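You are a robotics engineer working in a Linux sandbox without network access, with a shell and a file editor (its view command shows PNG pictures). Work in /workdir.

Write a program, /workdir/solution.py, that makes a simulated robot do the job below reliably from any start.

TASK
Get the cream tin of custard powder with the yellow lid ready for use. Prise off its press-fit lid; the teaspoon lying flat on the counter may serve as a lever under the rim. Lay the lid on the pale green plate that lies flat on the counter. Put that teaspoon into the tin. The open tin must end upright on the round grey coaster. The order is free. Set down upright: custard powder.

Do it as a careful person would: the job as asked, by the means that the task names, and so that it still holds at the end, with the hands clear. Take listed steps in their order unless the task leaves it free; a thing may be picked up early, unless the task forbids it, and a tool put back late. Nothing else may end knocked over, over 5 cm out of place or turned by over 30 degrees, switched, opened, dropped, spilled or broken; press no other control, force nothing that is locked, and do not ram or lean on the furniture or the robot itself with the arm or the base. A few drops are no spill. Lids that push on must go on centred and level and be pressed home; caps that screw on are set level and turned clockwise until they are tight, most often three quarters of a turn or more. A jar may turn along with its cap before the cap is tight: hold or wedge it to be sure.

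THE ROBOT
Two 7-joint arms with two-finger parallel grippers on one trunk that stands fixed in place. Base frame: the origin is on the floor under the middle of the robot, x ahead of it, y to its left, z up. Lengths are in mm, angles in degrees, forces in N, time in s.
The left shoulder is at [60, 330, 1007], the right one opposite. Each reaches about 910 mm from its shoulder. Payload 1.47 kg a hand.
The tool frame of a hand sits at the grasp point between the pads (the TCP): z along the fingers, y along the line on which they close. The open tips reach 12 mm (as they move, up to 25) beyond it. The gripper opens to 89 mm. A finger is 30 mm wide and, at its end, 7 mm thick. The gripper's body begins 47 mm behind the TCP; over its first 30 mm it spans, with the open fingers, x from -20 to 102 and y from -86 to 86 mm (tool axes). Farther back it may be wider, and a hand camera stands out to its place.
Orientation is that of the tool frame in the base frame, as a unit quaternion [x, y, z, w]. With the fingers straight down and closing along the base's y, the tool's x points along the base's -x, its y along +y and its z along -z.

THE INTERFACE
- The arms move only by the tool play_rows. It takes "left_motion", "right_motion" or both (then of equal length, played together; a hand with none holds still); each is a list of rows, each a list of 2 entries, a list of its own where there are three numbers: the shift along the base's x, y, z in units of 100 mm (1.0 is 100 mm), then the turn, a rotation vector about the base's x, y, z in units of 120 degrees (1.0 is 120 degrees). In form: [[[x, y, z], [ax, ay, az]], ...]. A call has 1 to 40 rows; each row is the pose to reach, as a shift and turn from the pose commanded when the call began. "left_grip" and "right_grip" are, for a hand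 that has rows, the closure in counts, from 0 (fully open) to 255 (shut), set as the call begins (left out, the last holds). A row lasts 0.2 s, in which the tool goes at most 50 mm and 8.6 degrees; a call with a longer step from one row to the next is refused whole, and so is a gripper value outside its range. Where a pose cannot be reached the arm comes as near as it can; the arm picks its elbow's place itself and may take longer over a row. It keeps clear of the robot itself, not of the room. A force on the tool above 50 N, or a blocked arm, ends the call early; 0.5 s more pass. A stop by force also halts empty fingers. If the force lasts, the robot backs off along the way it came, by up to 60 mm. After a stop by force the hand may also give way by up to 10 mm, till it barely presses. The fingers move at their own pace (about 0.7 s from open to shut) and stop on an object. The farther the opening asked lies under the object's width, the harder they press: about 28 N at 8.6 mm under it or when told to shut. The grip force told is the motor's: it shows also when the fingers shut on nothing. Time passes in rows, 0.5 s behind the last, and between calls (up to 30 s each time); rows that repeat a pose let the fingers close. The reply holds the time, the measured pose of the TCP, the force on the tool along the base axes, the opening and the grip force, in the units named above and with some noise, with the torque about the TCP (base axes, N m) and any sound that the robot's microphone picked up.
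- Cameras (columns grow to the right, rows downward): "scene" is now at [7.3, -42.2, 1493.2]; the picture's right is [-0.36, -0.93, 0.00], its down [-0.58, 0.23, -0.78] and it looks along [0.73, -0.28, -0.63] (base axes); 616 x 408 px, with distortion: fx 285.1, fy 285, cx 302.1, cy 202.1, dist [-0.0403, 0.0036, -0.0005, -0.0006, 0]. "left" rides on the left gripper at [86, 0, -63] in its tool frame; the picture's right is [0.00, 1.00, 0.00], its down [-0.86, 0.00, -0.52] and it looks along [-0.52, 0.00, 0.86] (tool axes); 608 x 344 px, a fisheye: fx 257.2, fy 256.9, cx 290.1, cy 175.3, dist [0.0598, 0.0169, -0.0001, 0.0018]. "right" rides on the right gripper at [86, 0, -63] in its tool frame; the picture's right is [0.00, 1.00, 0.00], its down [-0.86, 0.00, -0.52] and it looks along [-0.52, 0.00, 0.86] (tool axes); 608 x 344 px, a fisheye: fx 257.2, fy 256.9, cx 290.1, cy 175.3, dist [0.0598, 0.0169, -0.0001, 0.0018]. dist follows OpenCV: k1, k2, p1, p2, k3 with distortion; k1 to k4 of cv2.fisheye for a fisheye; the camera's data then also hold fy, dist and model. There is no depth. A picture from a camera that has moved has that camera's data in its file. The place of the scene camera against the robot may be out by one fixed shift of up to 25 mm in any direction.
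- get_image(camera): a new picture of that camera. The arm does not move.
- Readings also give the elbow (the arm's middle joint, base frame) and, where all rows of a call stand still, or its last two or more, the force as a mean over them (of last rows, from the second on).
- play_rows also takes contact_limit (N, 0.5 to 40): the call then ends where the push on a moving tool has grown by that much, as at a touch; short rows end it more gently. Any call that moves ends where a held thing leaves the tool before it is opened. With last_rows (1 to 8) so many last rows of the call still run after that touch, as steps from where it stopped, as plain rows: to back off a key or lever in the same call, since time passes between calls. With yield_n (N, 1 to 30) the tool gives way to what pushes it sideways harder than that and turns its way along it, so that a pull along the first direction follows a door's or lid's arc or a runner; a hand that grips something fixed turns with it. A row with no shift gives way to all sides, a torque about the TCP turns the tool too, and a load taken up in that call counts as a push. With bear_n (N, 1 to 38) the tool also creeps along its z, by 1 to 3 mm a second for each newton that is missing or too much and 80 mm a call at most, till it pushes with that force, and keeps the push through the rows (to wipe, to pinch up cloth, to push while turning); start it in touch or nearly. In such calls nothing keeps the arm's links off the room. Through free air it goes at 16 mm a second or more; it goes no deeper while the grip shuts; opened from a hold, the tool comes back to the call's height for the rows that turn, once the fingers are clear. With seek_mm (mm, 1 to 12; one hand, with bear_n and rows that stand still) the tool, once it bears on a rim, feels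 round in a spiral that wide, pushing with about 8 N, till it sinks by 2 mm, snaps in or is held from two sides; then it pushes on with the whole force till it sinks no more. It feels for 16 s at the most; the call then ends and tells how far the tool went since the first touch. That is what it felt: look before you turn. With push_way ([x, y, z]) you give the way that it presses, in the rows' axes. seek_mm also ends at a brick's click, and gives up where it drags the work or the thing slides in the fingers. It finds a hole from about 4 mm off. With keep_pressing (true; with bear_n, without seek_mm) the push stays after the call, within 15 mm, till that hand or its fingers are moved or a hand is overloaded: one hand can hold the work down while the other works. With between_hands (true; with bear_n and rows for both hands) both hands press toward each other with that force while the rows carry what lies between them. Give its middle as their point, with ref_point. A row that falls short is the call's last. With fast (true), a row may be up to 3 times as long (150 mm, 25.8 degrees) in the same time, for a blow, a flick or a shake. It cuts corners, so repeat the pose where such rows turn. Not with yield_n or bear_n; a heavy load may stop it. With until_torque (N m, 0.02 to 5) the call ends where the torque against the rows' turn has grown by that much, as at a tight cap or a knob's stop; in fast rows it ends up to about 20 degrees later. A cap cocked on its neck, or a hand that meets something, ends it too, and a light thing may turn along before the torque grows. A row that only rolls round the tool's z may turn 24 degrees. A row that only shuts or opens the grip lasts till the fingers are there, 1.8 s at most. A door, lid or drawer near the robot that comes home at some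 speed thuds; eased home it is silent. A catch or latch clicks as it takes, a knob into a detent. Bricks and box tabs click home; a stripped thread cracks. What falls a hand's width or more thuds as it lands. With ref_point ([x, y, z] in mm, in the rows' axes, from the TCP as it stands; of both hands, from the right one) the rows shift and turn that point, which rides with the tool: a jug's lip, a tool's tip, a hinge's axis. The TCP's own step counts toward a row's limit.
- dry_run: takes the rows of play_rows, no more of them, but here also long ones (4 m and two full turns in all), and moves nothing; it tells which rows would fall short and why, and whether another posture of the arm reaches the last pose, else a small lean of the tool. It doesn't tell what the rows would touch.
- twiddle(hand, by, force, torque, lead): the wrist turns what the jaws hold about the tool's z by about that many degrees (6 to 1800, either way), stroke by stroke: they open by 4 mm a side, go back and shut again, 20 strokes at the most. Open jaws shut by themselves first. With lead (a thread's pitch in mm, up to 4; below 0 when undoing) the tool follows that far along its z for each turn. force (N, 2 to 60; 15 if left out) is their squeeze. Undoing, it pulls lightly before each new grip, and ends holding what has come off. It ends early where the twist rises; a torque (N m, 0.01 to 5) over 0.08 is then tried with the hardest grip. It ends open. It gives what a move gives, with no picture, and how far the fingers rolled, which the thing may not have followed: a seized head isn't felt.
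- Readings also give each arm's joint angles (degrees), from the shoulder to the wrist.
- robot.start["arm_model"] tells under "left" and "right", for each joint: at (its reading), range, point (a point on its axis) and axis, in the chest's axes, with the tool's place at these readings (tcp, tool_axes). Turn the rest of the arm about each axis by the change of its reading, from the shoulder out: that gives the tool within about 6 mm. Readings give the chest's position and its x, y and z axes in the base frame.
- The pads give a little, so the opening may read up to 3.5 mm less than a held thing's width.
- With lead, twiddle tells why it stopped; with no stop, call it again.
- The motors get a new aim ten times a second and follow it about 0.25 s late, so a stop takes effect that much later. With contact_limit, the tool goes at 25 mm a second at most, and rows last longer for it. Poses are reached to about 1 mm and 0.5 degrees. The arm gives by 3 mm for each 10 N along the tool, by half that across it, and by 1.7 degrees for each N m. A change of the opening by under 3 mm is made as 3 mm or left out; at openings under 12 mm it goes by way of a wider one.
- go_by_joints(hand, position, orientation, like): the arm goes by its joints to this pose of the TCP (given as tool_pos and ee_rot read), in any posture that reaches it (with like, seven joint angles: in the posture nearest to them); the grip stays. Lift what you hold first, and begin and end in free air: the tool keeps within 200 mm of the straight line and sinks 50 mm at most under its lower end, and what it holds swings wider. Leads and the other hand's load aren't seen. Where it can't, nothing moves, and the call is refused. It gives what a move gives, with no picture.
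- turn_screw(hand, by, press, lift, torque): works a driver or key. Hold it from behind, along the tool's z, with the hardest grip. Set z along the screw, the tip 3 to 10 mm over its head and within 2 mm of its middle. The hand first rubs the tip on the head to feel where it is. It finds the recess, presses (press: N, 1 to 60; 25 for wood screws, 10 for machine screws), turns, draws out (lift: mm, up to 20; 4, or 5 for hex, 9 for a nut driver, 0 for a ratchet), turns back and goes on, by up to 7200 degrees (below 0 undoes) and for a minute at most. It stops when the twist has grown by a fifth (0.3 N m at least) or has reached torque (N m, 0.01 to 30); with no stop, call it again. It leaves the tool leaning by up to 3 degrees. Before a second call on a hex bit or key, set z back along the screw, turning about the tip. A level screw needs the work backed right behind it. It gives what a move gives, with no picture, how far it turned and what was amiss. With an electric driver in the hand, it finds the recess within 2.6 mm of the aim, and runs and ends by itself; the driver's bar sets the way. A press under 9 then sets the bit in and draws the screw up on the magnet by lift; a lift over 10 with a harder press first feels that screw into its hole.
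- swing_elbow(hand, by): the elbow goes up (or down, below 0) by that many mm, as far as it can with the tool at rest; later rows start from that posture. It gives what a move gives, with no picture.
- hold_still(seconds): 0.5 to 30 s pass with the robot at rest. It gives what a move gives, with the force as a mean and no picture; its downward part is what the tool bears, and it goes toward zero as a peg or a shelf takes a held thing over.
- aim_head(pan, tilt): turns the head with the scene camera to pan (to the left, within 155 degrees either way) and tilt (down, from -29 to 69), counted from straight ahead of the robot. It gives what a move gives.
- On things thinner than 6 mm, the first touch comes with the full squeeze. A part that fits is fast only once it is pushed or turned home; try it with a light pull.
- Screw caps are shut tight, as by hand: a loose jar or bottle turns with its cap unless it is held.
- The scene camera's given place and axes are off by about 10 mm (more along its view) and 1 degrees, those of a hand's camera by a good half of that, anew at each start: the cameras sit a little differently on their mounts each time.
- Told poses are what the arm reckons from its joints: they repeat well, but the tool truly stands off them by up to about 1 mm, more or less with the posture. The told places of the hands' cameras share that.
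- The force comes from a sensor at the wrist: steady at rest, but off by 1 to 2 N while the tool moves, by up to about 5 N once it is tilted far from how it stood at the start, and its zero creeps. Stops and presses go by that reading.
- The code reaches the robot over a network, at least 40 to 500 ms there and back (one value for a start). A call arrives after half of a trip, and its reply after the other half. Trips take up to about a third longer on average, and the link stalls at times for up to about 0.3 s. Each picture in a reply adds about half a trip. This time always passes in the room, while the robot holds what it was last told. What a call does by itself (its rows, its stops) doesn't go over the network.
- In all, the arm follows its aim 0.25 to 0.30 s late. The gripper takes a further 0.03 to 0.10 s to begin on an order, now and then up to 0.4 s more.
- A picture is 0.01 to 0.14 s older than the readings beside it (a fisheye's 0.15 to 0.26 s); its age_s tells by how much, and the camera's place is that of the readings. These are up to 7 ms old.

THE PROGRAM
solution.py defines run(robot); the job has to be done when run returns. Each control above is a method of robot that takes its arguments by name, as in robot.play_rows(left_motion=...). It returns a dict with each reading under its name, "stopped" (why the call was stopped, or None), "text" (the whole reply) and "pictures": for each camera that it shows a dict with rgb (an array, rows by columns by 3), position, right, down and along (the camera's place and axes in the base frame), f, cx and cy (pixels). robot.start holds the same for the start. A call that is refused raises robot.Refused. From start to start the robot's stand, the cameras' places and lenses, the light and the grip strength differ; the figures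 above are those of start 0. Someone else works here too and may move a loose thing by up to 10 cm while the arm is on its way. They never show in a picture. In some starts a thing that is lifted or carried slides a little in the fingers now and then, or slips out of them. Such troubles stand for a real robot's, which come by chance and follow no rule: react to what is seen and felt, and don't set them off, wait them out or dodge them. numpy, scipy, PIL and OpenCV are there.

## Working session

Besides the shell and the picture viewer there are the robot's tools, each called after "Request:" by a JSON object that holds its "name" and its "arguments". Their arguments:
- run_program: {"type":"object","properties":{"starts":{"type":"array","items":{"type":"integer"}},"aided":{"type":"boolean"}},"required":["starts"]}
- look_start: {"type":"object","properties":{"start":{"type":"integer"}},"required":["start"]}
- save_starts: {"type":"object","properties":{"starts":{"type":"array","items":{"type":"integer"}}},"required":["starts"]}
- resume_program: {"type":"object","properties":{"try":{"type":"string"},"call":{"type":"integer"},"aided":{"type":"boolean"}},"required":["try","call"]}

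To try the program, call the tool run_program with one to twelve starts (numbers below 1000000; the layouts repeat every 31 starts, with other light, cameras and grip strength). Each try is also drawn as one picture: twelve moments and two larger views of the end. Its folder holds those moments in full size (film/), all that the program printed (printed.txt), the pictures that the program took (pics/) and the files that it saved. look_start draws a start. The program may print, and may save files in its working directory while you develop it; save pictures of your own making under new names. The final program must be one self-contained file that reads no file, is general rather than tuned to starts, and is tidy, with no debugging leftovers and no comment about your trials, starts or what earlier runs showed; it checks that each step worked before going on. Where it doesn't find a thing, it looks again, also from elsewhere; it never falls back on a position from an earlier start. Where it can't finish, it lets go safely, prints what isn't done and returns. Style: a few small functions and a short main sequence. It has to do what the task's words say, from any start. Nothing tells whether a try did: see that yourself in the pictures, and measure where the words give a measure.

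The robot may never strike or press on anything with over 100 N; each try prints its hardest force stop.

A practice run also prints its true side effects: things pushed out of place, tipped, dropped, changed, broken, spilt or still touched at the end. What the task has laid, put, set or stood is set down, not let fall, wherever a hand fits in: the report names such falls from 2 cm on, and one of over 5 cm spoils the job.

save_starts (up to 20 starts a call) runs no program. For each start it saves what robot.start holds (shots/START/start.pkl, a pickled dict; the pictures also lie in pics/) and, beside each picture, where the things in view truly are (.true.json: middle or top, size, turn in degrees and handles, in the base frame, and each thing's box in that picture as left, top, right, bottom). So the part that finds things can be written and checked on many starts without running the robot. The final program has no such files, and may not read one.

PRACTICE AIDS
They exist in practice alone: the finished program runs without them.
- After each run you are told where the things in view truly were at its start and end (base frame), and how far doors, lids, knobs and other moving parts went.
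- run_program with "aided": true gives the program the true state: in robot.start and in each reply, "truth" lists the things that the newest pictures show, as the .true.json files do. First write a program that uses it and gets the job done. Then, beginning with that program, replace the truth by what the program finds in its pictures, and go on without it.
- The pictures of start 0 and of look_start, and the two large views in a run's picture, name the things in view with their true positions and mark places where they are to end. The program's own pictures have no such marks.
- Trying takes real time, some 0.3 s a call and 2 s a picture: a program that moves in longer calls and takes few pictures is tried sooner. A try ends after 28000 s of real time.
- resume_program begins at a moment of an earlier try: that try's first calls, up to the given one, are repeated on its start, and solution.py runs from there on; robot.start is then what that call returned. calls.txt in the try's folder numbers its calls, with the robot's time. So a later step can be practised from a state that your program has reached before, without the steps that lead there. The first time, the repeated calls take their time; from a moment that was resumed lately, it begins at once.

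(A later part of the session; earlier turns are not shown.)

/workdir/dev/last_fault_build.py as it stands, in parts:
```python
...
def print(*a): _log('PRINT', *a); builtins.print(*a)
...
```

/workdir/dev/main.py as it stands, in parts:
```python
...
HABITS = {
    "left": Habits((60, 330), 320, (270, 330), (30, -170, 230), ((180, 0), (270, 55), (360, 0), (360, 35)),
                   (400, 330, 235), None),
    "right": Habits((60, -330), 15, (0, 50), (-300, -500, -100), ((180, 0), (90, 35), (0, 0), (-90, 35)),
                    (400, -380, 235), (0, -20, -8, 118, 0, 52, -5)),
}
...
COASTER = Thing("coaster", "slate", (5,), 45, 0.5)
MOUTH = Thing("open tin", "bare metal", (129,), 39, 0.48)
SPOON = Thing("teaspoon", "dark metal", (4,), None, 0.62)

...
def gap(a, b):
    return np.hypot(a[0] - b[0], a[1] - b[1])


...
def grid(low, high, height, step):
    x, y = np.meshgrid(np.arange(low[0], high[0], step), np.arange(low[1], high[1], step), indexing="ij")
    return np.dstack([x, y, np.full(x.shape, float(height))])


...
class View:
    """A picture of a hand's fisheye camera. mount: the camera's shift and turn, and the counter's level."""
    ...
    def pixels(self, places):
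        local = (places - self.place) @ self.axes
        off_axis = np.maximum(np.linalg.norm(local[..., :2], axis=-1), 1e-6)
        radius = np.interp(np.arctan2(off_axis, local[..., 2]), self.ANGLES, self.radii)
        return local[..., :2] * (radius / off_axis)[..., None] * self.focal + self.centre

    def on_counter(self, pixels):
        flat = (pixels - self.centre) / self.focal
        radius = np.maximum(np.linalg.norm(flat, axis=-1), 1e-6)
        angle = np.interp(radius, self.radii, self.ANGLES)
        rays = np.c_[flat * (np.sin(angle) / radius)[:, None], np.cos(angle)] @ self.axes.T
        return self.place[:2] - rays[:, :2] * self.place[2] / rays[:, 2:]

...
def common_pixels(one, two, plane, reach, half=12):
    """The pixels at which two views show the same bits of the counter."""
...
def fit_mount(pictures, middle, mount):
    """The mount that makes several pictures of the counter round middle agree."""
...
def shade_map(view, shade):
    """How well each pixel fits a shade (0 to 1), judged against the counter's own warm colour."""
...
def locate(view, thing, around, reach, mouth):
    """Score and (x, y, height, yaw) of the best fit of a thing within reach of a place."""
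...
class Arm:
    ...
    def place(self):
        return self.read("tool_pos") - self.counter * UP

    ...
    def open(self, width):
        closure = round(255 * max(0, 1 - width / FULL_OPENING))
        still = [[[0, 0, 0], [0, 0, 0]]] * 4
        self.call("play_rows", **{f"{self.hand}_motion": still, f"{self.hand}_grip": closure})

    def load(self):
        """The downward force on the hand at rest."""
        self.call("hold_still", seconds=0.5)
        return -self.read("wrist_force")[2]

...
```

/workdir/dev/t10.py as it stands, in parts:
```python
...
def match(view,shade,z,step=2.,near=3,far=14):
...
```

```bash
cd /workdir && cat > dev/replay.py <<'EOF'
"""load the pictures of an unaided try, and redo its calibration"""
import sys, json, glob, os, pickle, numpy as np, cv2
sys.path.insert(0, '/workdir/dev')
import main as M
def pics(run):
    out = []
    for f in sorted(glob.glob(f'/workdir/runs/{run}/pics/*.png')):
        hand = f[:-4].split('_')[-1]
        n = int(os.path.basename(f).split('_')[0])
        if hand not in ('left', 'right') or n == 0 or not os.path.exists(f[:-4] + '.json'): continue
        j = json.load(open(f[:-4] + '.json'))
        p = {k: (np.array(v) if isinstance(v, list) else v) for k, v in j.items()}
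        p['rgb'] = cv2.imread(f)[..., ::-1].copy()
        out.append((n, hand, p))
    return sorted(out, key=lambda x: x[0])
def views(run):
    P = pics(run); c = f'/workdir/runs/{run}/mounts.pkl'
    if os.path.exists(c): m = pickle.load(open(c, 'rb'))
    else:
        m = {h: M.fit_mount([p for _, k, p in P if k == h][:4], np.array([440, M.HABITS[h].lookouts[0], 225]), np.r_[np.zeros(6), 914]) for h in ('left', 'right')}
        pickle.dump(m, open(c, 'wb'))
    return [(n, h, M.View(p, m[h])) for n, h, p in P][8:], m
if __name__ == '__main__':
    V, m = views(sys.argv[1]); print({k: v.round(1).tolist() for k, v in m.items()})
    for n, h, v in V[:int(sys.argv[2])]: print(n, h[0], v.place.round().astype(int).tolist(), end=' | ')
EOF
python3 dev/replay.py 021_start125 55; echo; python3 dev/replay.py 021_start1303 34
```

```text
{'left': [7.0, 2.8, 5.7, -0.3, 0.2, 0.7, 912.2], 'right': [3.4, 6.3, -17.1, -0.3, 0.5, -0.2, 907.0]}
31 r [464, -304, 324] | 33 r [578, -410, 324] | 39 l [462, 33, 295] | 42 l [544, 104, 296] | 44 l [463, 34, 296] | 46 l [539, -92, 295] | 49 l [539, -91, 295] | 51 l [539, -91, 295] | 53 l [539, -91, 295] | 56 l [539, -91, 295] | 61 l [544, -88, 264] | 72 l [523, 71, 152] | 84 l [474, -265, 375] | 99 r [541, -100, 324] | 101 r [571, -403, 324] | 116 l [473, -265, 375] | 120 l [473, -265, 375] | 125 l [473, -265, 375] | 129 l [473, -265, 375] | 134 l [473, -265, 375] | 138 l [473, -265, 375] | 143 l [473, -265, 375] | 156 r [571, -403, 324] | 158 r [576, -312, 324] | 160 r [485, -402, 323] | 162 r [576, -492, 324] | 168 l [541, 102, 295] | 170 l [542, 104, 295] | 175 r [577, -401, 324] | 178 r [462, -305, 323] | 180 r [492, -241, 325] | 185 r [494, -206, 224] | 187 r [494, -203, 172] | 195 r [575, -402, 323] | 197 r [491, -246, 325] | 199 r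 [537, -295, 323] | 201 r [496, -248, 325] | 203 r [542, -300, 323] | 206 r [463, -304, 324] | 208 r [538, -289, 325] | 210 r [463, -505, 324] | 212 r [463, -104, 323] | 214 r [558, -308, 325] | 216 r [537, -295, 323] | 219 r [558, -508, 325] | 221 r [558, -107, 323] | 227 r [574, -403, 325] | 229 r [492, -245, 323] | 231 r [536, -297, 324] | 233 r [496, -247, 325] | 235 r [540, -300, 324] | 237 r [464, -304, 324] | 240 r [538, -289, 325] | 242 r [463, -505, 324] | 244 r [463, -103, 324] | 
{'left': [2.7, -0.8, 0.1, -0.1, -0.1, -0.3, 911.9], 'right': [-3.0, 0.8, 22.2, 0.2, -0.4, 0.8, 930.8]}
31 r [469, -298, 272] | 33 r [565, -387, 274] | 39 l [467, 28, 313] | 41 l [549, 100, 313] | 44 l [466, 30, 313] | 46 l [544, -94, 314] | 49 l [545, -95, 314] | 51 l [545, -95, 313] | 53 l [545, -95, 314] | 56 l [545, -95, 314] | 61 l [547, -98, 282] | 72 l [526, 65, 170] | 84 l [478, -267, 393] | 89 l [478, -267, 393] | 94 l [478, -267, 393] | 108 r [559, -208, 273] | 111 r [554, -67, 272] | 113 r [557, -210, 273] | 115 r [469, -298, 272] | 117 r [469, -499, 272] | 120 r [531, -355, 273] | 122 r [468, -98, 272] | 124 r [507, -173, 273] | 126 r [537, -208, 273] | 129 r [556, -300, 272] | 131 r [557, -500, 273] | 133 r [556, -100, 273] | 135 r [558, -198, 273] | 138 r [547, -215, 271] | 143 r [560, -207, 273] | 145 r [553, -66, 273] | 148 r [557, -210, 273] | 150 r [469, -298, 272] | 152 r [468, -499, 273] | 
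```

```bash
cd /workdir && nproc; for r in runs/021_*; do (echo $(basename $r) $(python3 dev/replay.py $(basename $r) 0)) & done; wait; for r in 014 018 020; do python3 dev/summ.py $r -v 2>&1 | cut -c1-200 | head -30; done | head -70
```

```text
2
021_start125 {'left': [7.0, 2.8, 5.7, -0.3, 0.2, 0.7, 912.2], 'right': [3.4, 6.3, -17.1, -0.3, 0.5, -0.2, 907.0]}
021_start1303 {'left': [2.7, -0.8, 0.1, -0.1, -0.1, -0.3, 911.9], 'right': [-3.0, 0.8, 22.2, 0.2, -0.4, 0.8, 930.8]}
021_start5467 {'left': [-0.6, 3.5, -7.9, -0.0, -0.5, -0.1, 912.7], 'right': [1.4, -1.9, 1.2, -0.1, -0.8, 0.5, 913.1]}
021_start1307 {'left': [-2.0, 6.3, 9.4, -0.4, -0.5, -0.3, 915.3], 'right': [-3.0, 1.3, -20.5, -0.3, -0.7, -0.3, 914.4]}
021_start77777 {'left': [0.3, 10.3, -7.8, 0.2, 0.0, 0.1, 914.7], 'right': [-1.2, 2.6, 6.1, 0.2, -0.3, -0.2, 914.5]}
021_start126 {'left': [4.4, 6.7, -12.0, -0.5, 0.2, 0.2, 914.0], 'right': [-2.6, 4.0, 7.4, -0.2, -0.2, 0.4, 918.0]}
021_start20032 {'left': [3.4, 1.8, -6.5, -0.3, 0.1, 0.3, 913.2], 'right': [3.3, -2.0, -8.0, -0.5, 0.2, 0.1, 918.7]}
021_start20036 {'left': [0.2, 1.3, 0.4, -0.3, 0.3, 0.2, 917.9], 'right': [0.3, 2.7, -11.7, -1.0, -0.7, 0.8, 917.9]}
021_start1302 {'left': [-1.2, 5.5, -15.5, -0.3, 0.1, -0.4, 915.5], 'right': [-4.0, 1.6, 1.0, -0.2, -0.2, 0.1, 917.4]}
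021_start124 {'left': [-2.4, 1.5, -6.4, -0.4, 0.3, -0.0, 915.9], 'right': [3.0, -1.2, 5.4, -0.0, -0.2, -0.0, 924.2]}
021_start5459 {'left': [2.7, 1.1, -1.5, 0.0, -0.0, 0.6, 914.6], 'right': [-1.5, 3.0, -1.8, 0.3, 0.4, -0.2, 915.0]}
021_start5463 {'left': [-1.3, 7.8, 3.4, 0.7, -0.4, -0.5, 910.5], 'right': [-2.2, 0.3, 4.3, -0.4, 0.2, -0.3, 917.8]}
014_start0 cal 915.7 917.4 r[-9,0,6]~1 l[-7,0,10]~2 r[18,-1,53]~1
     rcoa:.81.87.43.45 lpla:.74.85.60.83.83 llid:.53.92.91.91.92.88.88 lcoa:.52.42.52.38.38.34.37 rope:.80.79.78.78 rtea:.79.87.84.81.23
014_start1 cal 917.2 917.5 r[-9,1,7]~1 l[-7,0,11]~1 r[15,1,52]~2
     rcoa:.79.86.47.49 lpla:.67.74.53.77.76 llid:.52.88.90.90.91.83.83 lcoa:.31.22.27.32.25.32.31 rope:.81.81.77.76 rtea:.88.91.88.82.24
014_start15 cal 917.0 916.1 r[-9,0,5]~1 l[-6,0,11]~1 r[13,-1,48]~2
     rcoa:.82.82.30.33 lpla:.69.70.55.73.72 llid:.82.95.95.95.93.84.84 lcoa:.76.60.55.35.30.34.40 rope:.75.76.76.75 rtea:.76.83.85.77.22
014_start16 cal 913.8 914.7 r[-6,0,7]~5 l[-6,0,8]~1 r[13,0,50]~4
     rcoa:.82.83.47.49 lpla:.62.76.52.80.73 llid:.78.93.93.93.93.85.85 lcoa:.78.65.58.34.28.30.42 rope:.70.68.68.69 rtea:.82.81.86.78.26
014_start17 cal 916.2 914.5 r[-8,0,7]~1 l[-6,0,9]~1 r[15,0,51]~1
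     rcoa:.85.86.40.44 lpla:.70.79.58.79.80 llid:.70.88.88.88.88.85.85 lcoa:.73.64.62.33.31.35.35 rope:.77.78.74.75 rtea:.84.85.86.80.24
014_start18 cal 914.3 915.9 r[-7,0,7]~1 l[-6,0,10]~1 r[14,0,50]~2
     rcoa:.84.88.45.51 lpla:.56.75.49.74.71 llid:.81.92.91.91.91.85.85 lcoa:.74.63.60.28.29.31.34 rope:.80.80.76.78 rtea:.79.86.86.82.23
014_start19 cal 916.7 914.8 r[-8,-1,6]~1 l[-6,0,9]~2 r[13,0,50]~2
     rcoa:.84.84.40.44 lpla:.65.74.53.75.78 llid:.84.95.95.95.94.84.84 lcoa:.78.68.60.31.32.33.32 rope:.65.65.60.61 rtea:.81.88.88.82.24
014_start20 cal 916.6 918.4 r[-9,-1,5]~2 l[-6,0,12]~0 r[16,-1,52]~2
     rcoa:.80.83.30.35 lpla:.69.83.56.78.76 llid:.82.92.92.92.92.87.87 lcoa:.72.63.61.34.31.33.36 rope:.76.76.72.71 rtea:.79.85.86.79.24
014_start21 cal 914.8 914.7 r[-7,0,6]~1 l[-5,0,9]~1 r[16,-1,51]~1
     rcoa:.82.84.45.49 lpla:.60.67.56.72.71 llid:.82.93.93.93.93.84.84 lcoa:.73.61.52.29.30.30.30 rope:.76.76.71.70 rtea:.69.81.86.75.24
014_start22 cal 912.4 910.6 r[-4,0,7]~1 l[-4,0,5]~1 r[12,-1,48]~1
     rcoa:.84.86.42.46 lpla:.51.58.38.66.67 llid:.68.86.86.86.82.83.82 lcoa:.74.68.63.31.29.36.35 rope:.72.72.70.70 rtea:.73.86.80.72.22
014_start23 cal 914.2 915.5 r[-7,1,7]~2 l[-5,0,9]~1 r[13,1,49]~2
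     rcoa:.78.81.43.47 lpla:.56.83.55.82.83 llid:.86.93.93.93.94.86.86 lcoa:.77.68.68.38.30.32.37 rope:.79.78.76.78 rtea:.79.83.87.82.30
014_start24 cal 915.3 913.4 r[-6,0,6]~1 l[-5,0,9]~1 r[14,-1,49]~2
     rcoa:.83.86.45.48 lpla:.62.82.58.79.77 llid:.84.93.92.93.92.85.85 lcoa:.76.66.60.31.33.33.35 rope:.61.62.60.60 rtea:.79.83.85.78.23
018_start0 cal 916.4 913.5 r[-6,1,6]~1 l[-6,0,8]~1 r[-7,0,5]~1 l[-11,0,6]~1 r[15,-1,51]~0 r[15,-1,51]~1 r[15,0,51]~1
     rcoa:.81.87.87.87.28.37.39.27.36.39 lpla:.75.85.72.71.62.84 llid:.53.92.92.92.92.92.93.64.83.83.65.93 rope:.93.75.75.75.75.74.74 lcoa:.54.45.51.39.34.27.30 rtea:.78.86.87.83.85.86.81.89.87.94.87.
      PRINT FAULT lid_drop40 spoon285
      PRINT lid_off_tin: the left hand does not hold what it should
      PRINT spoon_in_tin: the right hand does not hold what it should
      PRINT spoon_in_tin: the right hand does not hold what it should
018_start1 cal 917.2 921.4 r[-11,0,6]~1 l[-7,0,13]~1 r[-11,1,4]~1 l[-6,1,11]~1 r[17,0,53]~13 r[5,0,30]~2 r[17,0,53]~1
     rcoa:.77.83.83.83.26.37.29.27.37.28 lpla:.67.74.73.74.56.73 llid:.53.89.89.89.88.88.92.45.91.91.74.93 rope:.79.80.79.80.76.76 lcoa:.33.22.26.30.27.27.33 rtea:.87.91.85.79.75.89.90.87.79.27.34.33
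      PRINT FAULT lid_drop70 turnA
      PRINT lid_off_tin: the left hand does not hold what it should
      PRINT spoon_in_tin: the right hand does not hold what it should
018_start2 cal 914.0 915.7 r[-8,0,5]~1 l[-4,0,10]~1 r[-7,0,7]~1 l[-6,0,8]~1 r[13,-1,50]~14 r[-21,0,19]~1 r[14,0,50]~1
     rcoa:.80.83.82.82.26.27.31.27.27.28 lpla:.56.71.59.59.52.72 llid:.81.92.92.92.92.92.92.55.51.53.68.84 rope:.86.76.73.75.75.75.75 lcoa:.71.58.57.35.29.28.26 rtea:.82.83.86.67.88.89.88.92.94.85.88.
      PRINT FAULT lid_rim turnB
      PRINT lid_off_tin: the left hand does not hold what it should
      PRINT spoon_in_tin: the teaspoon has moved
      PRINT spoon_in_tin: the right hand does not hold what it should
018_start3 cal 915.8 912.2 r[-5,0,6]~0 l[-5,0,8]~1 r[-5,0,6]~5 l[-12,0,7]~1 r[14,0,50]~9 r[13,0,50]~1
     rcoa:.84.83.83.83.30.33.36.30.35.37 lpla:.79.79.68.64.54.82 llid:.48.93.93.93.93.93.93.59.80.77.64.90 rope:.86.72.71.72.70.72.71.71.72.70.73 lcoa:.43.27.36.27.23.29.37 rtea:.82.88.85.76.82.88.92.
      PRINT FAULT lid_drop40 spoon_half
      PRINT lid_off_tin: the left hand does not hold what it should
      PRINT spoon_in_tin: the right hand does not hold what it should
      PRINT spoon_in_tin: the right hand does not hold what it should
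      PRINT spoon_in_tin: row 1 steps farther than a row can; nothing moved
      PRINT spoon_in_tin: row 1 steps farther than a row can; nothing moved
      PRINT spoon_in_tin: row 1 steps farther than a row can; nothing moved
      PRINT spoon_in_tin: row 1 steps farther than a row can; nothing moved
      PRINT spoon_in_tin: row 1 steps farther than a row can; nothing moved
      PRINT spoon_in_tin: row 1 steps farther than a row can; nothing moved
      PRINT Not done: spoon in tin
020_start0 cal 914.4 912.4 r[-5,0,6]~33 l[-5,0,7]~2 r[-6,0,6]~1 r[14,-1,50]~1 r[5,0,30]~1 r[15,0,51]~4
     rcoa:.80.87.87.27.38.38.26.38.37 lpla:.70.83.56.81 llid:.50.91.90.91.91.91.90.87 lcoa:.57.52.44.53.33.32.28.31 rope:.92.76.75.75.75.75.74 rtea:.78.86.87.83.78.79.90.91.80.84.85.83.30.33.34
      PRINT FAULT turnC
      PRINT tin_on_coaster: the tin has slid down in the fingers
      PRINT spoon_in_tin: the right hand does not hold what it should
      PRINT spoon_in_tin: the teaspoon has moved
020_start1 cal 916.0 921.3 r[-10,1,6]~1 l[-8,0,12]~1 r[17,0,54]~1 r[16,0,52]~1 r[16,1,52]~2
     rcoa:.77.83.24.39.30.23.40.30 lpla:.66.74.53.77 llid:.53.88.88.88.88.88.91.82 lcoa:.34.24.28.30.25.27.30 rope:.80.79.80.80.75.76 rtea:.86.90.85.78.89.91.89.85.92.93.92.86.29.32.34
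      PRINT FAULT spoon_half spoon285
      PRINT spoon_in_tin: the right hand does not hold what it should
      PRINT spoon_in_tin: the right hand does not hold what it should
020_start2 cal 914.3 916.6 r[-8,0,4]~1 l[-4,0,11]~1 r[14,-1,50]~1 r[14,0,50]~1
     rcoa:.80.82.29.21.19.28.20.18 lpla:.57.71.51.72 llid:.82.93.92.92.92.92.92.85 lcoa:.72.59.57.33.28.29.26 rope:.75.74.72.74.75 rtea:.82.84.85.82.85.85.85.82.31.31.30
      PRINT FAULT rim
      PRINT spoon_in_tin: the teaspoon met the rim
020_start3 cal 910.1 910.5 r[-2,0,7]~1 l[-3,0,5]~1 r[-2,1,6]~1 l[-14,0,8]~1 r[13,-1,49]~1 r[13,0,49]~5 r[12,0,48]~2
```

```bash
cd /workdir && python3 - <<'EOF'
import sys; sys.path.insert(0,'dev')
from replay import *
rows=[]
for run in ('021_start125','021_start1303'):
    P=[p for _,h,p in pics(run) if h=='right'][:4]
    print([p['position'].tolist() for p in P])
    rows+= [np.hstack([p['rgb'] for p in P[:2]]), np.hstack([p['rgb'] for p in P[2:]])]
cv2.imwrite('dev/cal.png', np.vstack(rows)[...,::-1])
EOF
```

```text
[[352.7, -300.5, 1202.9], [439.7, -319.4, 1241.2], [525.7, -301.4, 1202.4], [438.6, -282.8, 1241.6]]
[[352.5, -300.3, 1203.2], [439.9, -319.0, 1240.8], [525.8, -301.0, 1203.4], [438.5, -283.0, 1240.7]]
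```

View /workdir/dev/cal.png

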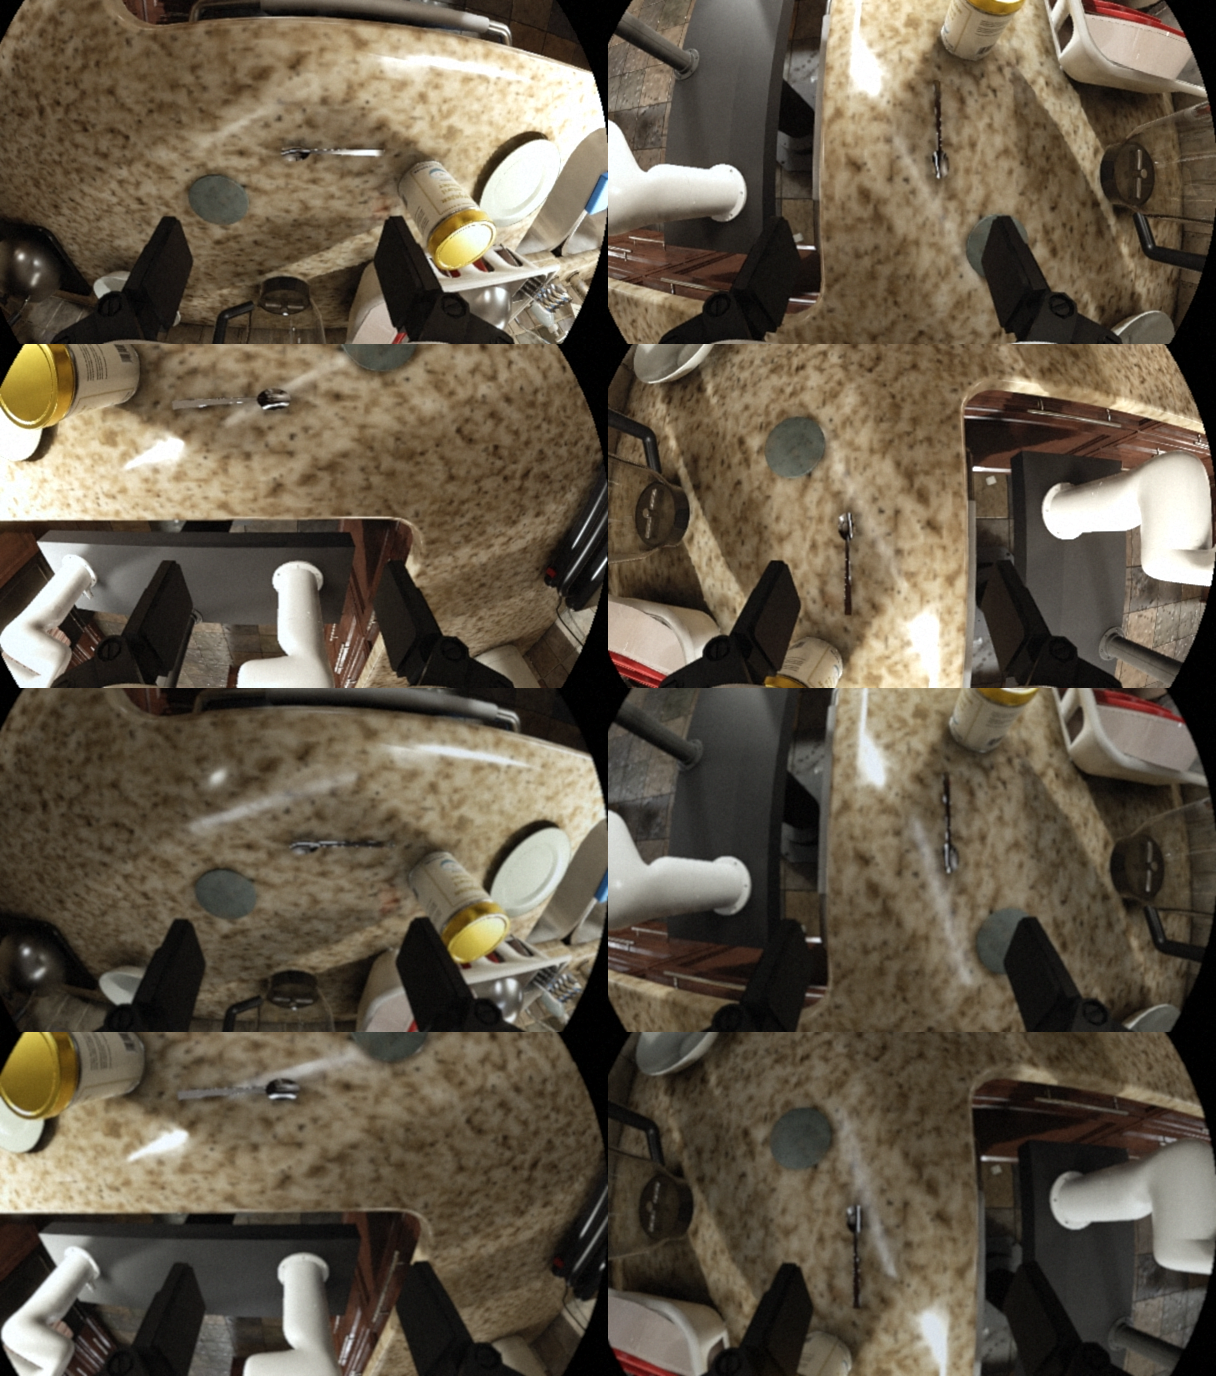

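```bash
cd /workdir && cat > dev/cal_test.py <<'EOF'
import sys; sys.path.insert(0,'/workdir/dev')
from replay import *
from scipy.optimize import least_squares
for run in sys.argv[1:]:
    P=[p for _,h,p in pics(run) if h=='right']
    mid=np.array([440,-300,225]); m0=np.r_[np.zeros(6),914]
    a=M.fit_mount(P[:4],mid,m0); b=M.fit_mount(P[:6],mid,m0); c=M.fit_mount(P[:4],mid,b)
    plane=M.grid(mid[:2]-(170,300),mid[:2]+(240,300),0,1.5)
    print(run,'4:',a.round(1).tolist(),'6:',b.round(1).tolist(),'4 from 6:',c.round(1).tolist())
    for m in (a,b):
        V=[M.View(p,m) for p in P[:6]]
        out=[]
        for j in range(6):
            for i in range(j):
                x,y=M.common_pixels(V[i],V[j],plane,8)
                if len(x): d=V[i].on_counter(x)-V[j].on_counter(y); out.append(f'{i}{j}:{len(x)}/{np.median(np.linalg.norm(d,axis=1)):.1f}')
        print('   ',*out)
EOF
time python3 dev/cal_test.py 021_start125 021_start1303 021_start124 021_start20032
```

```text
021_start125 4: [3.4, 6.3, -17.1, -0.3, 0.5, -0.2, 907.0] 6: [2.7, 5.0, -4.4, -0.3, 0.6, -0.2, 916.0] 4 from 6: [3.4, 6.2, -16.9, -0.3, 0.5, -0.2, 907.1]
    01:200/0.7 02:197/0.4 12:156/0.8 03:209/0.7 13:191/0.4 23:169/0.8 04:215/2.7 14:192/2.6 24:152/2.8 34:201/2.5 05:134/12.9 15:132/13.3 25:90/13.1 35:130/13.1 45:170/11.1
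    01:171/0.7 02:183/0.4 12:125/0.8 03:196/1.0 13:167/0.5 23:147/1.2 04:210/0.3 14:172/0.7 24:142/0.4 34:187/0.9 05:157/0.5 15:125/0.5 25:103/0.5 35:131/0.6 45:160/0.5
021_start1303 4: [-3.0, 0.8, 22.2, 0.2, -0.4, 0.8, 930.8] 6: [-3.9, 2.2, 2.6, 0.3, -0.1, 0.4, 915.2] 4 from 6: [-3.0, 0.8, 22.5, 0.2, -0.4, 0.8, 931.0]
    01:142/0.9 02:147/0.8 12:92/1.5 03:162/0.8 13:141/0.8 23:109/1.2 04:199/3.9 14:144/4.4 24:129/4.0 34:158/4.6 05:1/8.8 45:14/13.9
    01:174/0.9 02:165/0.7 12:122/1.0 03:195/2.0 13:162/1.9 23:145/1.7 04:205/0.4 14:164/1.0 24:144/0.5 34:188/1.7 05:164/0.5 15:134/1.0 25:129/0.4 35:136/1.9 45:168/0.5
021_start124 4: [3.0, -1.2, 5.4, -0.0, -0.2, -0.0, 924.2] 6: [3.1, -1.1, -4.9, -0.1, -0.2, -0.1, 916.6] 4 from 6: [3.1, -1.2, 5.4, -0.0, -0.2, -0.0, 924.3]
    01:164/1.1 02:161/0.3 12:143/0.9 03:193/0.8 13:164/0.2 23:166/0.7 04:209/1.9 14:188/2.0 24:176/2.0 34:189/1.9 05:182/6.7 15:154/7.5 25:146/6.8 35:166/7.3 45:195/6.4
    01:180/1.0 02:164/0.4 12:155/0.8 03:208/1.1 13:180/0.3 23:173/0.7 04:219/1.0 14:193/0.3 24:174/0.8 34:204/0.3 05:183/0.9 15:162/0.5 25:156/0.7 35:177/0.4 45:202/0.4
021_start20032 4: [3.3, -2.0, -8.0, -0.5, 0.2, 0.1, 918.7] 6: [3.1, -2.1, -11.4, -0.5, 0.3, -0.0, 916.3] 4 from 6: [3.3, -2.0, -8.1, -0.5, 0.2, 0.1, 918.7]
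    01:173/0.4 02:162/0.2 12:140/0.4 03:204/0.4 13:179/0.2 23:161/0.5 04:203/0.9 14:189/1.0 24:167/1.1 34:192/1.2 05:181/2.3 15:146/2.4 25:166/2.4 35:172/2.3 45:200/2.4
    01:176/0.4 02:163/0.3 12:148/0.5 03:210/0.6 13:180/0.8 23:167/0.6 04:209/0.6 14:198/0.6 24:171/0.5 34:197/0.6 05:181/0.4 15:151/0.5 25:168/0.5 35:174/0.8 45:197/0.4
real	0m47.908s
user	0m54.698s
sys	0m0.339s
```

```bash
cd /workdir && cat > dev/cal_all.py <<'EOF'
import sys; sys.path.insert(0,'/workdir/dev')
from replay import *
for run in sys.argv[1:]:
    m={}
    old=pickle.load(open(f'/workdir/runs/{run}/mounts.pkl','rb'))
    for h,idx in (('left',(0,1,2,3,4,5,7)),('right',range(6))):
        P=[p for _,k,p in pics(run) if k==h]
        m[h]=M.fit_mount([P[i] for i in idx],np.array([440,M.HABITS[h].lookouts[0],225]),np.r_[np.zeros(6),914])
    pickle.dump(m,open(f'/workdir/runs/{run}/mounts.pkl','wb'))
    print(run,*[f"{h[0]}: dz {old[h][2]:.1f}->{m[h][2]:.1f} level {old[h][6]:.1f}->{m[h][6]:.1f} " for h in m],flush=True)
EOF
R=($(ls runs | grep ^021)); OMP_NUM_THREADS=1 python3 dev/cal_all.py ${R[@]:0:6} & OMP_NUM_THREADS=1 python3 dev/cal_all.py ${R[@]:6:6}; wait
python3 - <<'EOF'
import sys; sys.path.insert(0,'/workdir/dev')
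from replay import *
V,_=views('021_start125'); mouth=np.array([583,-397,129,0])
ims=[]
for n,h,v in V:
    if 178<=n<=222:
        s,p=M.locate(v,M.SPOON,v.place,150,None); print(n,v.place.round().tolist(),'%.2f'%s,p.round().tolist())
        if n in (199,208): ims.append(np.hstack([v.rgb,np.uint8(255*M.shade_map(v,'dark metal'))[...,None].repeat(3,2)]))
V,_=views('021_start1303')
for n,h,v in V:
    if 108<=n<=138:
        s,p=M.locate(v,M.MOUTH,v.place,150,None); print(n,v.place.round().tolist(),'%.2f'%s,p.round().tolist())
        if n in (108,): ims.append(np.hstack([v.rgb,np.uint8(255*M.shade_map(v,'bare metal'))[...,None].repeat(3,2)]))
cv2.imwrite('/workdir/dev/f.png',np.vstack(ims)[...,::-1])
EOF
```

```text
021_start124 l: dz -6.4->-6.0 level 915.9->916.1  r: dz 5.4->-4.9 level 924.2->916.6 
021_start20032 l: dz -6.5->-4.0 level 913.2->915.3  r: dz -8.0->-11.4 level 918.7->916.3 
021_start20036 l: dz 0.4->-1.2 level 917.9->916.6  r: dz -11.7->-14.0 level 917.9->916.3 
021_start125 l: dz 5.7->11.0 level 912.2->917.3  r: dz -17.1->-4.4 level 907.0->916.0 
021_start5459 l: dz -1.5->-0.2 level 914.6->915.8  r: dz -1.8->-1.8 level 915.0->915.1 
021_start126 l: dz -12.0->-10.0 level 914.0->915.5  r: dz 7.4->5.2 level 918.0->916.3 
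021_start5463 l: dz 3.4->8.8 level 910.5->915.3  r: dz 4.3->1.8 level 917.8->915.7 
021_start1302 l: dz -15.5->-15.3 level 915.5->915.7  r: dz 1.0->-2.4 level 917.4->915.2 
021_start5467 l: dz -7.9->-4.0 level 912.7->915.8  r: dz 1.2->4.4 level 913.1->915.6 
021_start1303 l: dz 0.1->3.9 level 911.9->915.2  r: dz 22.2->2.6 level 930.8->915.2 
021_start77777 l: dz -7.8->-6.7 level 914.7->915.6  r: dz 6.1->7.1 level 914.5->915.4 
021_start1307 l: dz 9.4->9.6 level 915.3->915.4  r: dz -20.5->-19.1 level 914.4->915.6 
178 [464.0, -305.0, 301.0] 0.85 [497.0, -242.0, 4.0, 270.0]
180 [493.0, -240.0, 303.0] 0.90 [498.0, -241.0, 4.0, 270.0]
185 [494.0, -211.0, 203.0] 0.89 [498.0, -239.0, 4.0, 270.0]
187 [495.0, -207.0, 151.0] 0.48 [535.0, -236.0, 4.0, 96.0]
195 [576.0, -402.0, 301.0] 0.40 [541.0, -287.0, 4.0, 271.0]
197 [492.0, -245.0, 303.0] 0.59 [540.0, -288.0, 4.0, 272.0]
199 [538.0, -294.0, 302.0] 0.64 [541.0, -293.0, 4.0, 273.0]
201 [496.0, -247.0, 303.0] 0.64 [540.0, -288.0, 4.0, 272.0]
203 [542.0, -299.0, 302.0] 0.63 [541.0, -293.0, 4.0, 273.0]
206 [464.0, -304.0, 302.0] 0.62 [540.0, -288.0, 4.0, 272.0]
208 [539.0, -289.0, 303.0] 0.64 [542.0, -292.0, 4.0, 273.0]
210 [464.0, -504.0, 302.0] 0.33 [540.0, -437.0, 4.0, 4.0]
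212 [465.0, -103.0, 301.0] 0.36 [538.0, -226.0, 4.0, 272.0]
214 [559.0, -307.0, 303.0] 0.65 [542.0, -293.0, 4.0, 273.0]
216 [538.0, -293.0, 302.0] 0.62 [541.0, -291.0, 4.0, 272.0]
219 [558.0, -507.0, 303.0] 0.30 [541.0, -422.0, 4.0, 343.0]
221 [559.0, -106.0, 301.0] 0.36 [695.0, -64.0, 4.0, 265.0]
108 [558.0, -207.0, 308.0] 0.77 [555.0, -213.0, 129.0, 0.0]
111 [552.0, -66.0, 307.0] 0.58 [556.0, -210.0, 129.0, 0.0]
113 [555.0, -210.0, 308.0] 0.74 [556.0, -214.0, 129.0, 0.0]
115 [468.0, -298.0, 308.0] 0.74 [557.0, -214.0, 129.0, 0.0]
117 [468.0, -498.0, 308.0] 0.34 [524.0, -432.0, 129.0, 0.0]
120 [530.0, -354.0, 308.0] 0.70 [557.0, -215.0, 129.0, 0.0]
122 [467.0, -97.0, 307.0] 0.72 [555.0, -212.0, 129.0, 0.0]
124 [506.0, -172.0, 308.0] 0.65 [556.0, -212.0, 129.0, 0.0]
126 [536.0, -207.0, 309.0] 0.75 [555.0, -213.0, 129.0, 0.0]
129 [554.0, -300.0, 307.0] 0.59 [558.0, -214.0, 129.0, 0.0]
131 [556.0, -500.0, 308.0] 0.29 [559.0, -437.0, 129.0, 0.0]
133 [555.0, -100.0, 308.0] 0.38 [557.0, -212.0, 129.0, 0.0]
135 [556.0, -198.0, 308.0] 0.75 [557.0, -214.0, 129.0, 0.0]
138 [546.0, -215.0, 307.0] 0.73 [556.0, -214.0, 129.0, 0.0]
```

View /workdir/dev/f.png

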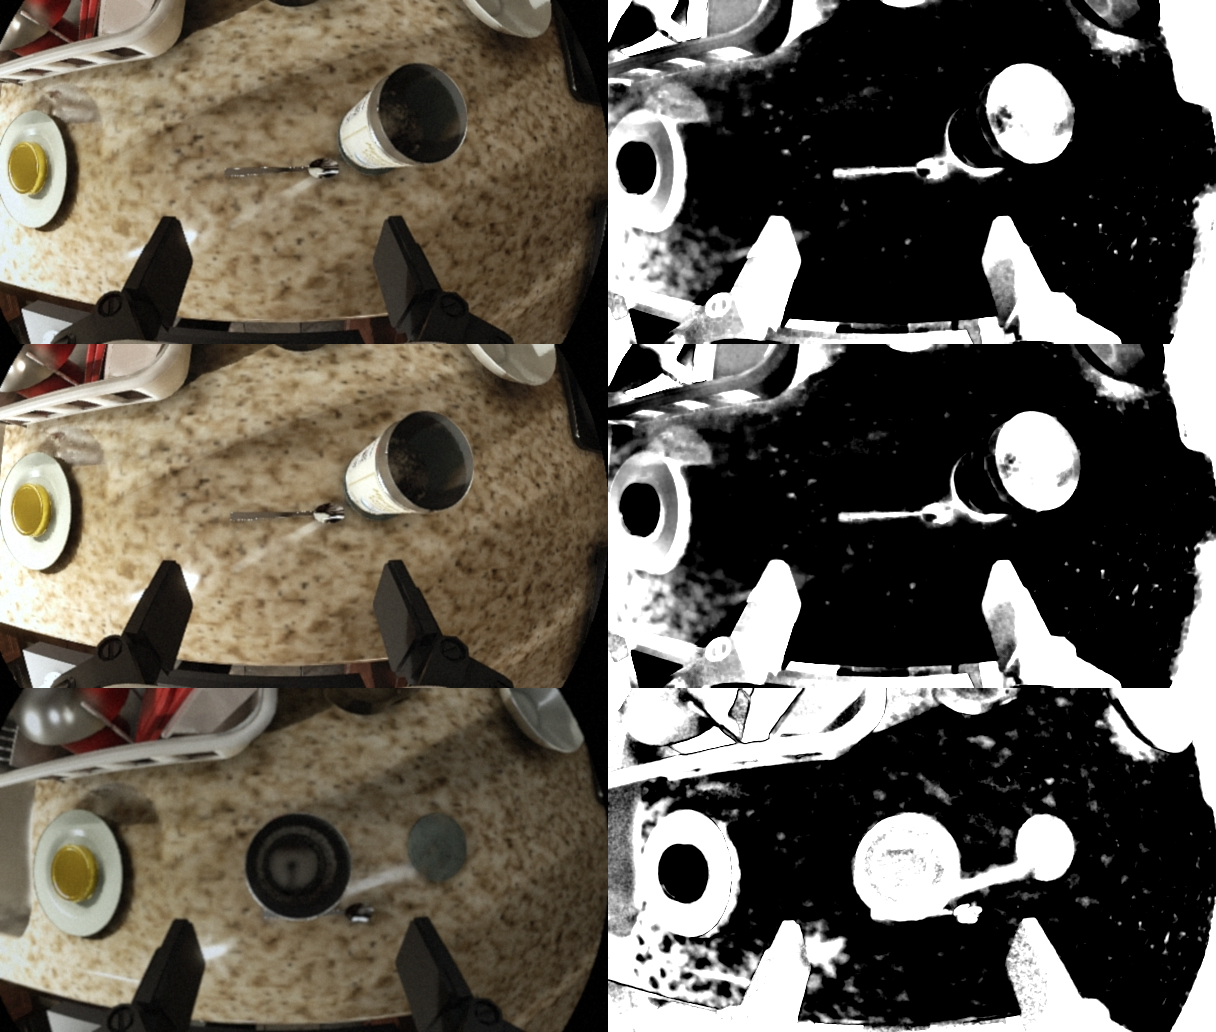

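```bash
cd /workdir && python3 - <<'EOF'
import glob,re,ast,numpy as np,collections
T=collections.defaultdict(list);F=collections.defaultdict(list)
for f in sorted(glob.glob('runs/0[12]*/log.txt')):
    if int(f[5:8])<14: continue
    for l in open(f):
        m=re.match(r'SEE (\d+) (\w) (\w+) ([\d.]+) (\[.*?\]) err (\[.*?\]|\?)(.*)',l)
        if not m: continue
        name,s,p=m[3],float(m[4]),ast.literal_eval(m[5])
        e=np.hypot(*ast.literal_eval(m[6])) if m[6]!='?' else 999
        (T if e<12 else F)[name].append((s,f[5:-8],m[1],p,round(e),m[7].strip()))
for k in T:
    print(k,'true n',len(T[k]),'lowest',[x[0] for x in sorted(T[k])[:14]])
    print('   false n',len(F[k]),'highest',[x[0] for x in sorted(F[k])[::-1][:14]])
for x in sorted(F['teaspoon'])[::-1][:10]: print(x)
print()
for x in sorted(T['teaspoon'])[:10]: print(x)
EOF
```

```text
coaster true n 436 lowest [0.1, 0.1, 0.15, 0.16, 0.18, 0.19, 0.19, 0.19, 0.2, 0.21, 0.21, 0.22, 0.23, 0.23]
   false n 165 highest [0.4, 0.39, 0.39, 0.39, 0.38, 0.38, 0.38, 0.37, 0.37, 0.37, 0.37, 0.37, 0.37, 0.36]
plate true n 232 lowest [0.32, 0.33, 0.33, 0.33, 0.36, 0.37, 0.38, 0.44, 0.44, 0.48, 0.48, 0.49, 0.51, 0.51]
   false n 0 highest []
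lid true n 502 lowest [0.21, 0.24, 0.25, 0.25, 0.25, 0.26, 0.26, 0.28, 0.3, 0.4, 0.41, 0.41, 0.41, 0.42]
   false n 44 highest [0.52, 0.44, 0.44, 0.44, 0.31, 0.31, 0.31, 0.31, 0.31, 0.23, 0.23, 0.22, 0.21, 0.21]
open_tin true n 307 lowest [0.43, 0.47, 0.47, 0.47, 0.48, 0.48, 0.48, 0.49, 0.54, 0.54, 0.54, 0.55, 0.55, 0.55]
   false n 52 highest [0.52, 0.51, 0.47, 0.47, 0.43, 0.43, 0.42, 0.42, 0.42, 0.42, 0.42, 0.41, 0.41, 0.41]
teaspoon true n 322 lowest [0.31, 0.31, 0.31, 0.31, 0.31, 0.37, 0.38, 0.38, 0.39, 0.4, 0.41, 0.43, 0.54, 0.63]
   false n 101 highest [0.6, 0.42, 0.41, 0.4, 0.4, 0.39, 0.39, 0.38, 0.38, 0.38, 0.37, 0.36, 0.36, 0.36]
(0.6, '015_start5', '123', [629.9, -83.5, 4.0, 91.2], 100, '-103.0 [917.0, 1044.0]')
(0.42, '015_start4', '142', [650.1, -330.4, 4.0, 134.0], 100, '-98.0 [912.0, 922.0]')
(0.41, '015_start3', '121', [646.2, -55.2, 4.0, 266.0], 90, '-84.0 [915.0, 921.0]')
(0.4, '015_start3', '145', [646.4, -52.8, 4.0, 266.0], 91, '-84.0 [915.0, 921.0]')
(0.4, '015_start3', '137', [646.1, -53.8, 4.0, 265.6], 91, '-84.0 [915.0, 921.0]')
(0.39, '015_start3', '161', [645.8, -54.4, 4.0, 265.5], 90, '-84.0 [915.0, 921.0]')
(0.39, '015_start3', '153', [646.1, -54.7, 4.0, 265.9], 90, '-84.0 [915.0, 921.0]')
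(0.38, '017_start4', '82', [549.6, -397.8, 4.0, 261.8], 40, '-97.0 [923.0, 1051.0]')
(0.38, '015_start3', '143', [567.7, -426.7, 4.0, 192.8], 348, '-84.0 [915.0, 921.0]')
(0.38, '015_start3', '129', [646.2, -53.9, 4.0, 265.7], 91, '-84.0 [915.0, 921.0]')

(0.31, '015_start3', '125', [563.5, -84.9, 4.0, 281.0], 7, '-84.0 [915.0, 921.0]')
(0.31, '015_start3', '133', [563.3, -84.3, 4.0, 280.8], 7, '-84.0 [915.0, 921.0]')
(0.31, '015_start3', '141', [564.2, -85.0, 4.0, 281.0], 8, '-84.0 [915.0, 921.0]')
(0.31, '015_start3', '149', [563.5, -83.6, 4.0, 281.1], 6, '-84.0 [915.0, 921.0]')
(0.31, '015_start3', '157', [562.9, -84.3, 4.0, 280.7], 7, '-84.0 [915.0, 921.0]')
(0.37, '015_start3', '122', [562.7, -89.5, 4.0, 279.9], 11, '-84.0 [915.0, 921.0]')
(0.38, '015_start3', '138', [561.9, -86.2, 4.0, 279.4], 8, '-84.0 [915.0, 921.0]')
(0.38, '015_start3', '162', [563.2, -90.2, 4.0, 280.1], 12, '-84.0 [915.0, 921.0]')
(0.39, '015_start3', '146', [562.6, -86.5, 4.0, 279.4], 8, '-84.0 [915.0, 921.0]')
(0.4, '015_start3', '154', [562.5, -87.9, 4.0, 279.5], 10, '-84.0 [915.0, 921.0]')
```

```bash
cd /workdir && cat > dev/spoon_all.py <<'EOF'
import sys,glob,re,pickle,numpy as np
sys.path.insert(0,'/workdir/dev'); import main as M
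out=[]
files=[]
for f in sorted(glob.glob('/workdir/runs/0[12]*/log.txt')):
    if int(f.split('/')[3][:3])<15: continue
    for l in open(f):
        m=re.match(r'SEE (\d+) r (teaspoon|open_tin) ',l)
        if m: files.append(f[:-7]+'p_%03d.pkl'%int(m[1]))
for f in files[int(sys.argv[1])::2]:
    r=pickle.load(open(f,'rb')); v=M.View(r['pictures']['right'],r['mount'])
    t=[t for t in r.get('truth') or [] if t['name']=='teaspoon']
    s,p=M.locate(v,M.SPOON,v.place,200,None)
    e=M.gap(p,t[0]['centre']) if t else 999
    out.append((round(s,2),f[14:],p.round().tolist(),round(e),v.place.round().tolist(),t[0]['centre'] if t else None))
pickle.dump(out,open(f'/workdir/dev/spoon_all{sys.argv[1]}.pkl','wb'))
EOF
export OMP_NUM_THREADS=1; time (python3 dev/spoon_all.py 0 & python3 dev/spoon_all.py 1; wait); python3 - <<'EOF'
import pickle
o=sum((pickle.load(open(f'/workdir/dev/spoon_all{i}.pkl','rb')) for i in (0,1)),[])
print(len(o))
for x in sorted([x for x in o if x[3]>15])[::-1][:10]: print(x)
print()
tr=[x for x in o if x[3]<=15 and abs(x[4][0]-x[2][0])<45 and abs(x[4][1]-x[2][1])<45]
print(len(tr),[x[0] for x in sorted(tr)[:30]])
EOF
```

```text
583
(np.float64(0.63), '015_start5/p_113.pkl', [629.0, -88.0, 4.0, 91.0], 206, [542.0, -41.0, 287.0], [450.0, -190.0, 918.0])
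(np.float64(0.63), '015_start5/p_110.pkl', [630.0, -86.0, 4.0, 90.0], 208, [542.0, -41.0, 286.0], [450.0, -190.0, 918.0])
(np.float64(0.63), '015_start5/p_107.pkl', [629.0, -86.0, 4.0, 91.0], 207, [542.0, -41.0, 287.0], [450.0, -190.0, 918.0])
(np.float64(0.63), '015_start5/p_102.pkl', [629.0, -85.0, 4.0, 91.0], 208, [542.0, -40.0, 287.0], [450.0, -190.0, 918.0])
(np.float64(0.63), '015_start5/p_099.pkl', [630.0, -85.0, 4.0, 91.0], 208, [542.0, -40.0, 286.0], [450.0, -190.0, 918.0])
(np.float64(0.61), '015_start5/p_118.pkl', [630.0, -87.0, 4.0, 91.0], 199, [542.0, -40.0, 288.0], [449.0, -169.0, 918.0])
(np.float64(0.61), '015_start5/p_092.pkl', [630.0, -87.0, 4.0, 91.0], 207, [542.0, -39.0, 287.0], [450.0, -190.0, 918.0])
(np.float64(0.6), '015_start5/p_123.pkl', [630.0, -86.0, 4.0, 91.0], 101, [541.0, -41.0, 287.0], [546.0, -30.0, 981.0])
(np.float64(0.6), '015_start5/p_122.pkl', [630.0, -85.0, 4.0, 91.0], 101, [541.0, -40.0, 287.0], [546.0, -30.0, 981.0])
(np.float64(0.6), '015_start5/p_096.pkl', [630.0, -86.0, 4.0, 91.0], 208, [542.0, -41.0, 287.0], [450.0, -190.0, 918.0])

212 [np.float64(0.63), np.float64(0.63), np.float64(0.64), np.float64(0.68), np.float64(0.69), np.float64(0.71), np.float64(0.71), np.float64(0.72), np.float64(0.74), np.float64(0.74), np.float64(0.76), np.float64(0.76), np.float64(0.76), np.float64(0.76), np.float64(0.77), np.float64(0.77), np.float64(0.77), np.float64(0.77), np.float64(0.78), np.float64(0.78), np.float64(0.78), np.float64(0.78), np.float64(0.78), np.float64(0.78), np.float64(0.79), np.float64(0.79), np.float64(0.79), np.float64(0.79), np.float64(0.79), np.float64(0.79)]
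real	4m16.930s
user	8m24.343s
sys	0m2.738s
```

```bash
cd /workdir && python3 - <<'EOF'
import pickle,sys,numpy as np,cv2
sys.path.insert(0,'dev'); import main as M
o=sum((pickle.load(open(f'/workdir/dev/spoon_all{i}.pkl','rb')) for i in (0,1)),[])
bad=sorted([x for x in o if x[3]>15])[::-1]
print([(float(x[0]),x[2][:2]) for x in bad if x[2][0]>=605][::4][:25])
for x in [x for x in bad if x[2][0]<605][:8]: print(float(x[0]),*x[1:])
r=pickle.load(open('runs/015_start5/p_113.pkl','rb')); v=M.View(r['pictures']['right'],r['mount'])
im=np.hstack([v.rgb,np.uint8(255*M.shade_map(v,'dark metal'))[...,None].repeat(3,2)])
px=v.pixels(np.array([[629,-155,4.],[629,-21,4]]))
cv2.line(im,tuple(np.int32(px[0])),tuple(np.int32(px[1])),(0,255,0),1)
cv2.imwrite('dev/f.png',im[...,::-1])
EOF
```

```text
[(0.63, [629.0, -88.0]), (0.63, [630.0, -85.0]), (0.6, [630.0, -85.0]), (0.5, [656.0, -50.0]), (0.42, [650.0, -330.0]), (0.4, [646.0, -53.0]), (0.39, [646.0, -55.0]), (0.38, [676.0, -132.0]), (0.33, [614.0, -430.0]), (0.33, [650.0, 33.0]), (0.32, [612.0, -429.0]), (0.32, [621.0, -166.0]), (0.31, [637.0, -116.0]), (0.31, [714.0, -342.0]), (0.3, [607.0, -368.0]), (0.3, [704.0, -336.0]), (0.29, [704.0, -335.0]), (0.27, [694.0, -149.0]), (0.25, [701.0, -323.0]), (0.24, [699.0, -325.0])]
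0.39 018_start5/p_049.pkl [450.0, -146.0, 4.0, 278.0] 36 [531.0, -356.0, 289.0] [445.0, -110.0, 918.0]
0.38 018_start5/p_063.pkl [450.0, -147.0, 4.0, 279.0] 44 [531.0, -355.0, 290.0] [444.0, -103.0, 918.0]
0.38 018_start5/p_056.pkl [449.0, -147.0, 4.0, 279.0] 44 [531.0, -355.0, 290.0] [444.0, -103.0, 918.0]
0.38 018_start5/p_054.pkl [450.0, -148.0, 4.0, 278.0] 45 [531.0, -356.0, 290.0] [444.0, -103.0, 918.0]
0.38 017_start4/p_082.pkl [550.0, -398.0, 4.0, 262.0] 40 [496.0, -418.0, 310.0] [585.0, -417.0, 987.0]
0.38 015_start3/p_143.pkl [568.0, -427.0, 4.0, 193.0] 348 [557.0, -497.0, 304.0] [559.0, -79.0, 918.0]
0.37 018_start5/p_065.pkl [449.0, -146.0, 4.0, 278.0] 43 [531.0, -356.0, 290.0] [444.0, -103.0, 918.0]
0.37 018_start5/p_060.pkl [450.0, -146.0, 4.0, 278.0] 43 [531.0, -355.0, 290.0] [444.0, -103.0, 918.0]
```

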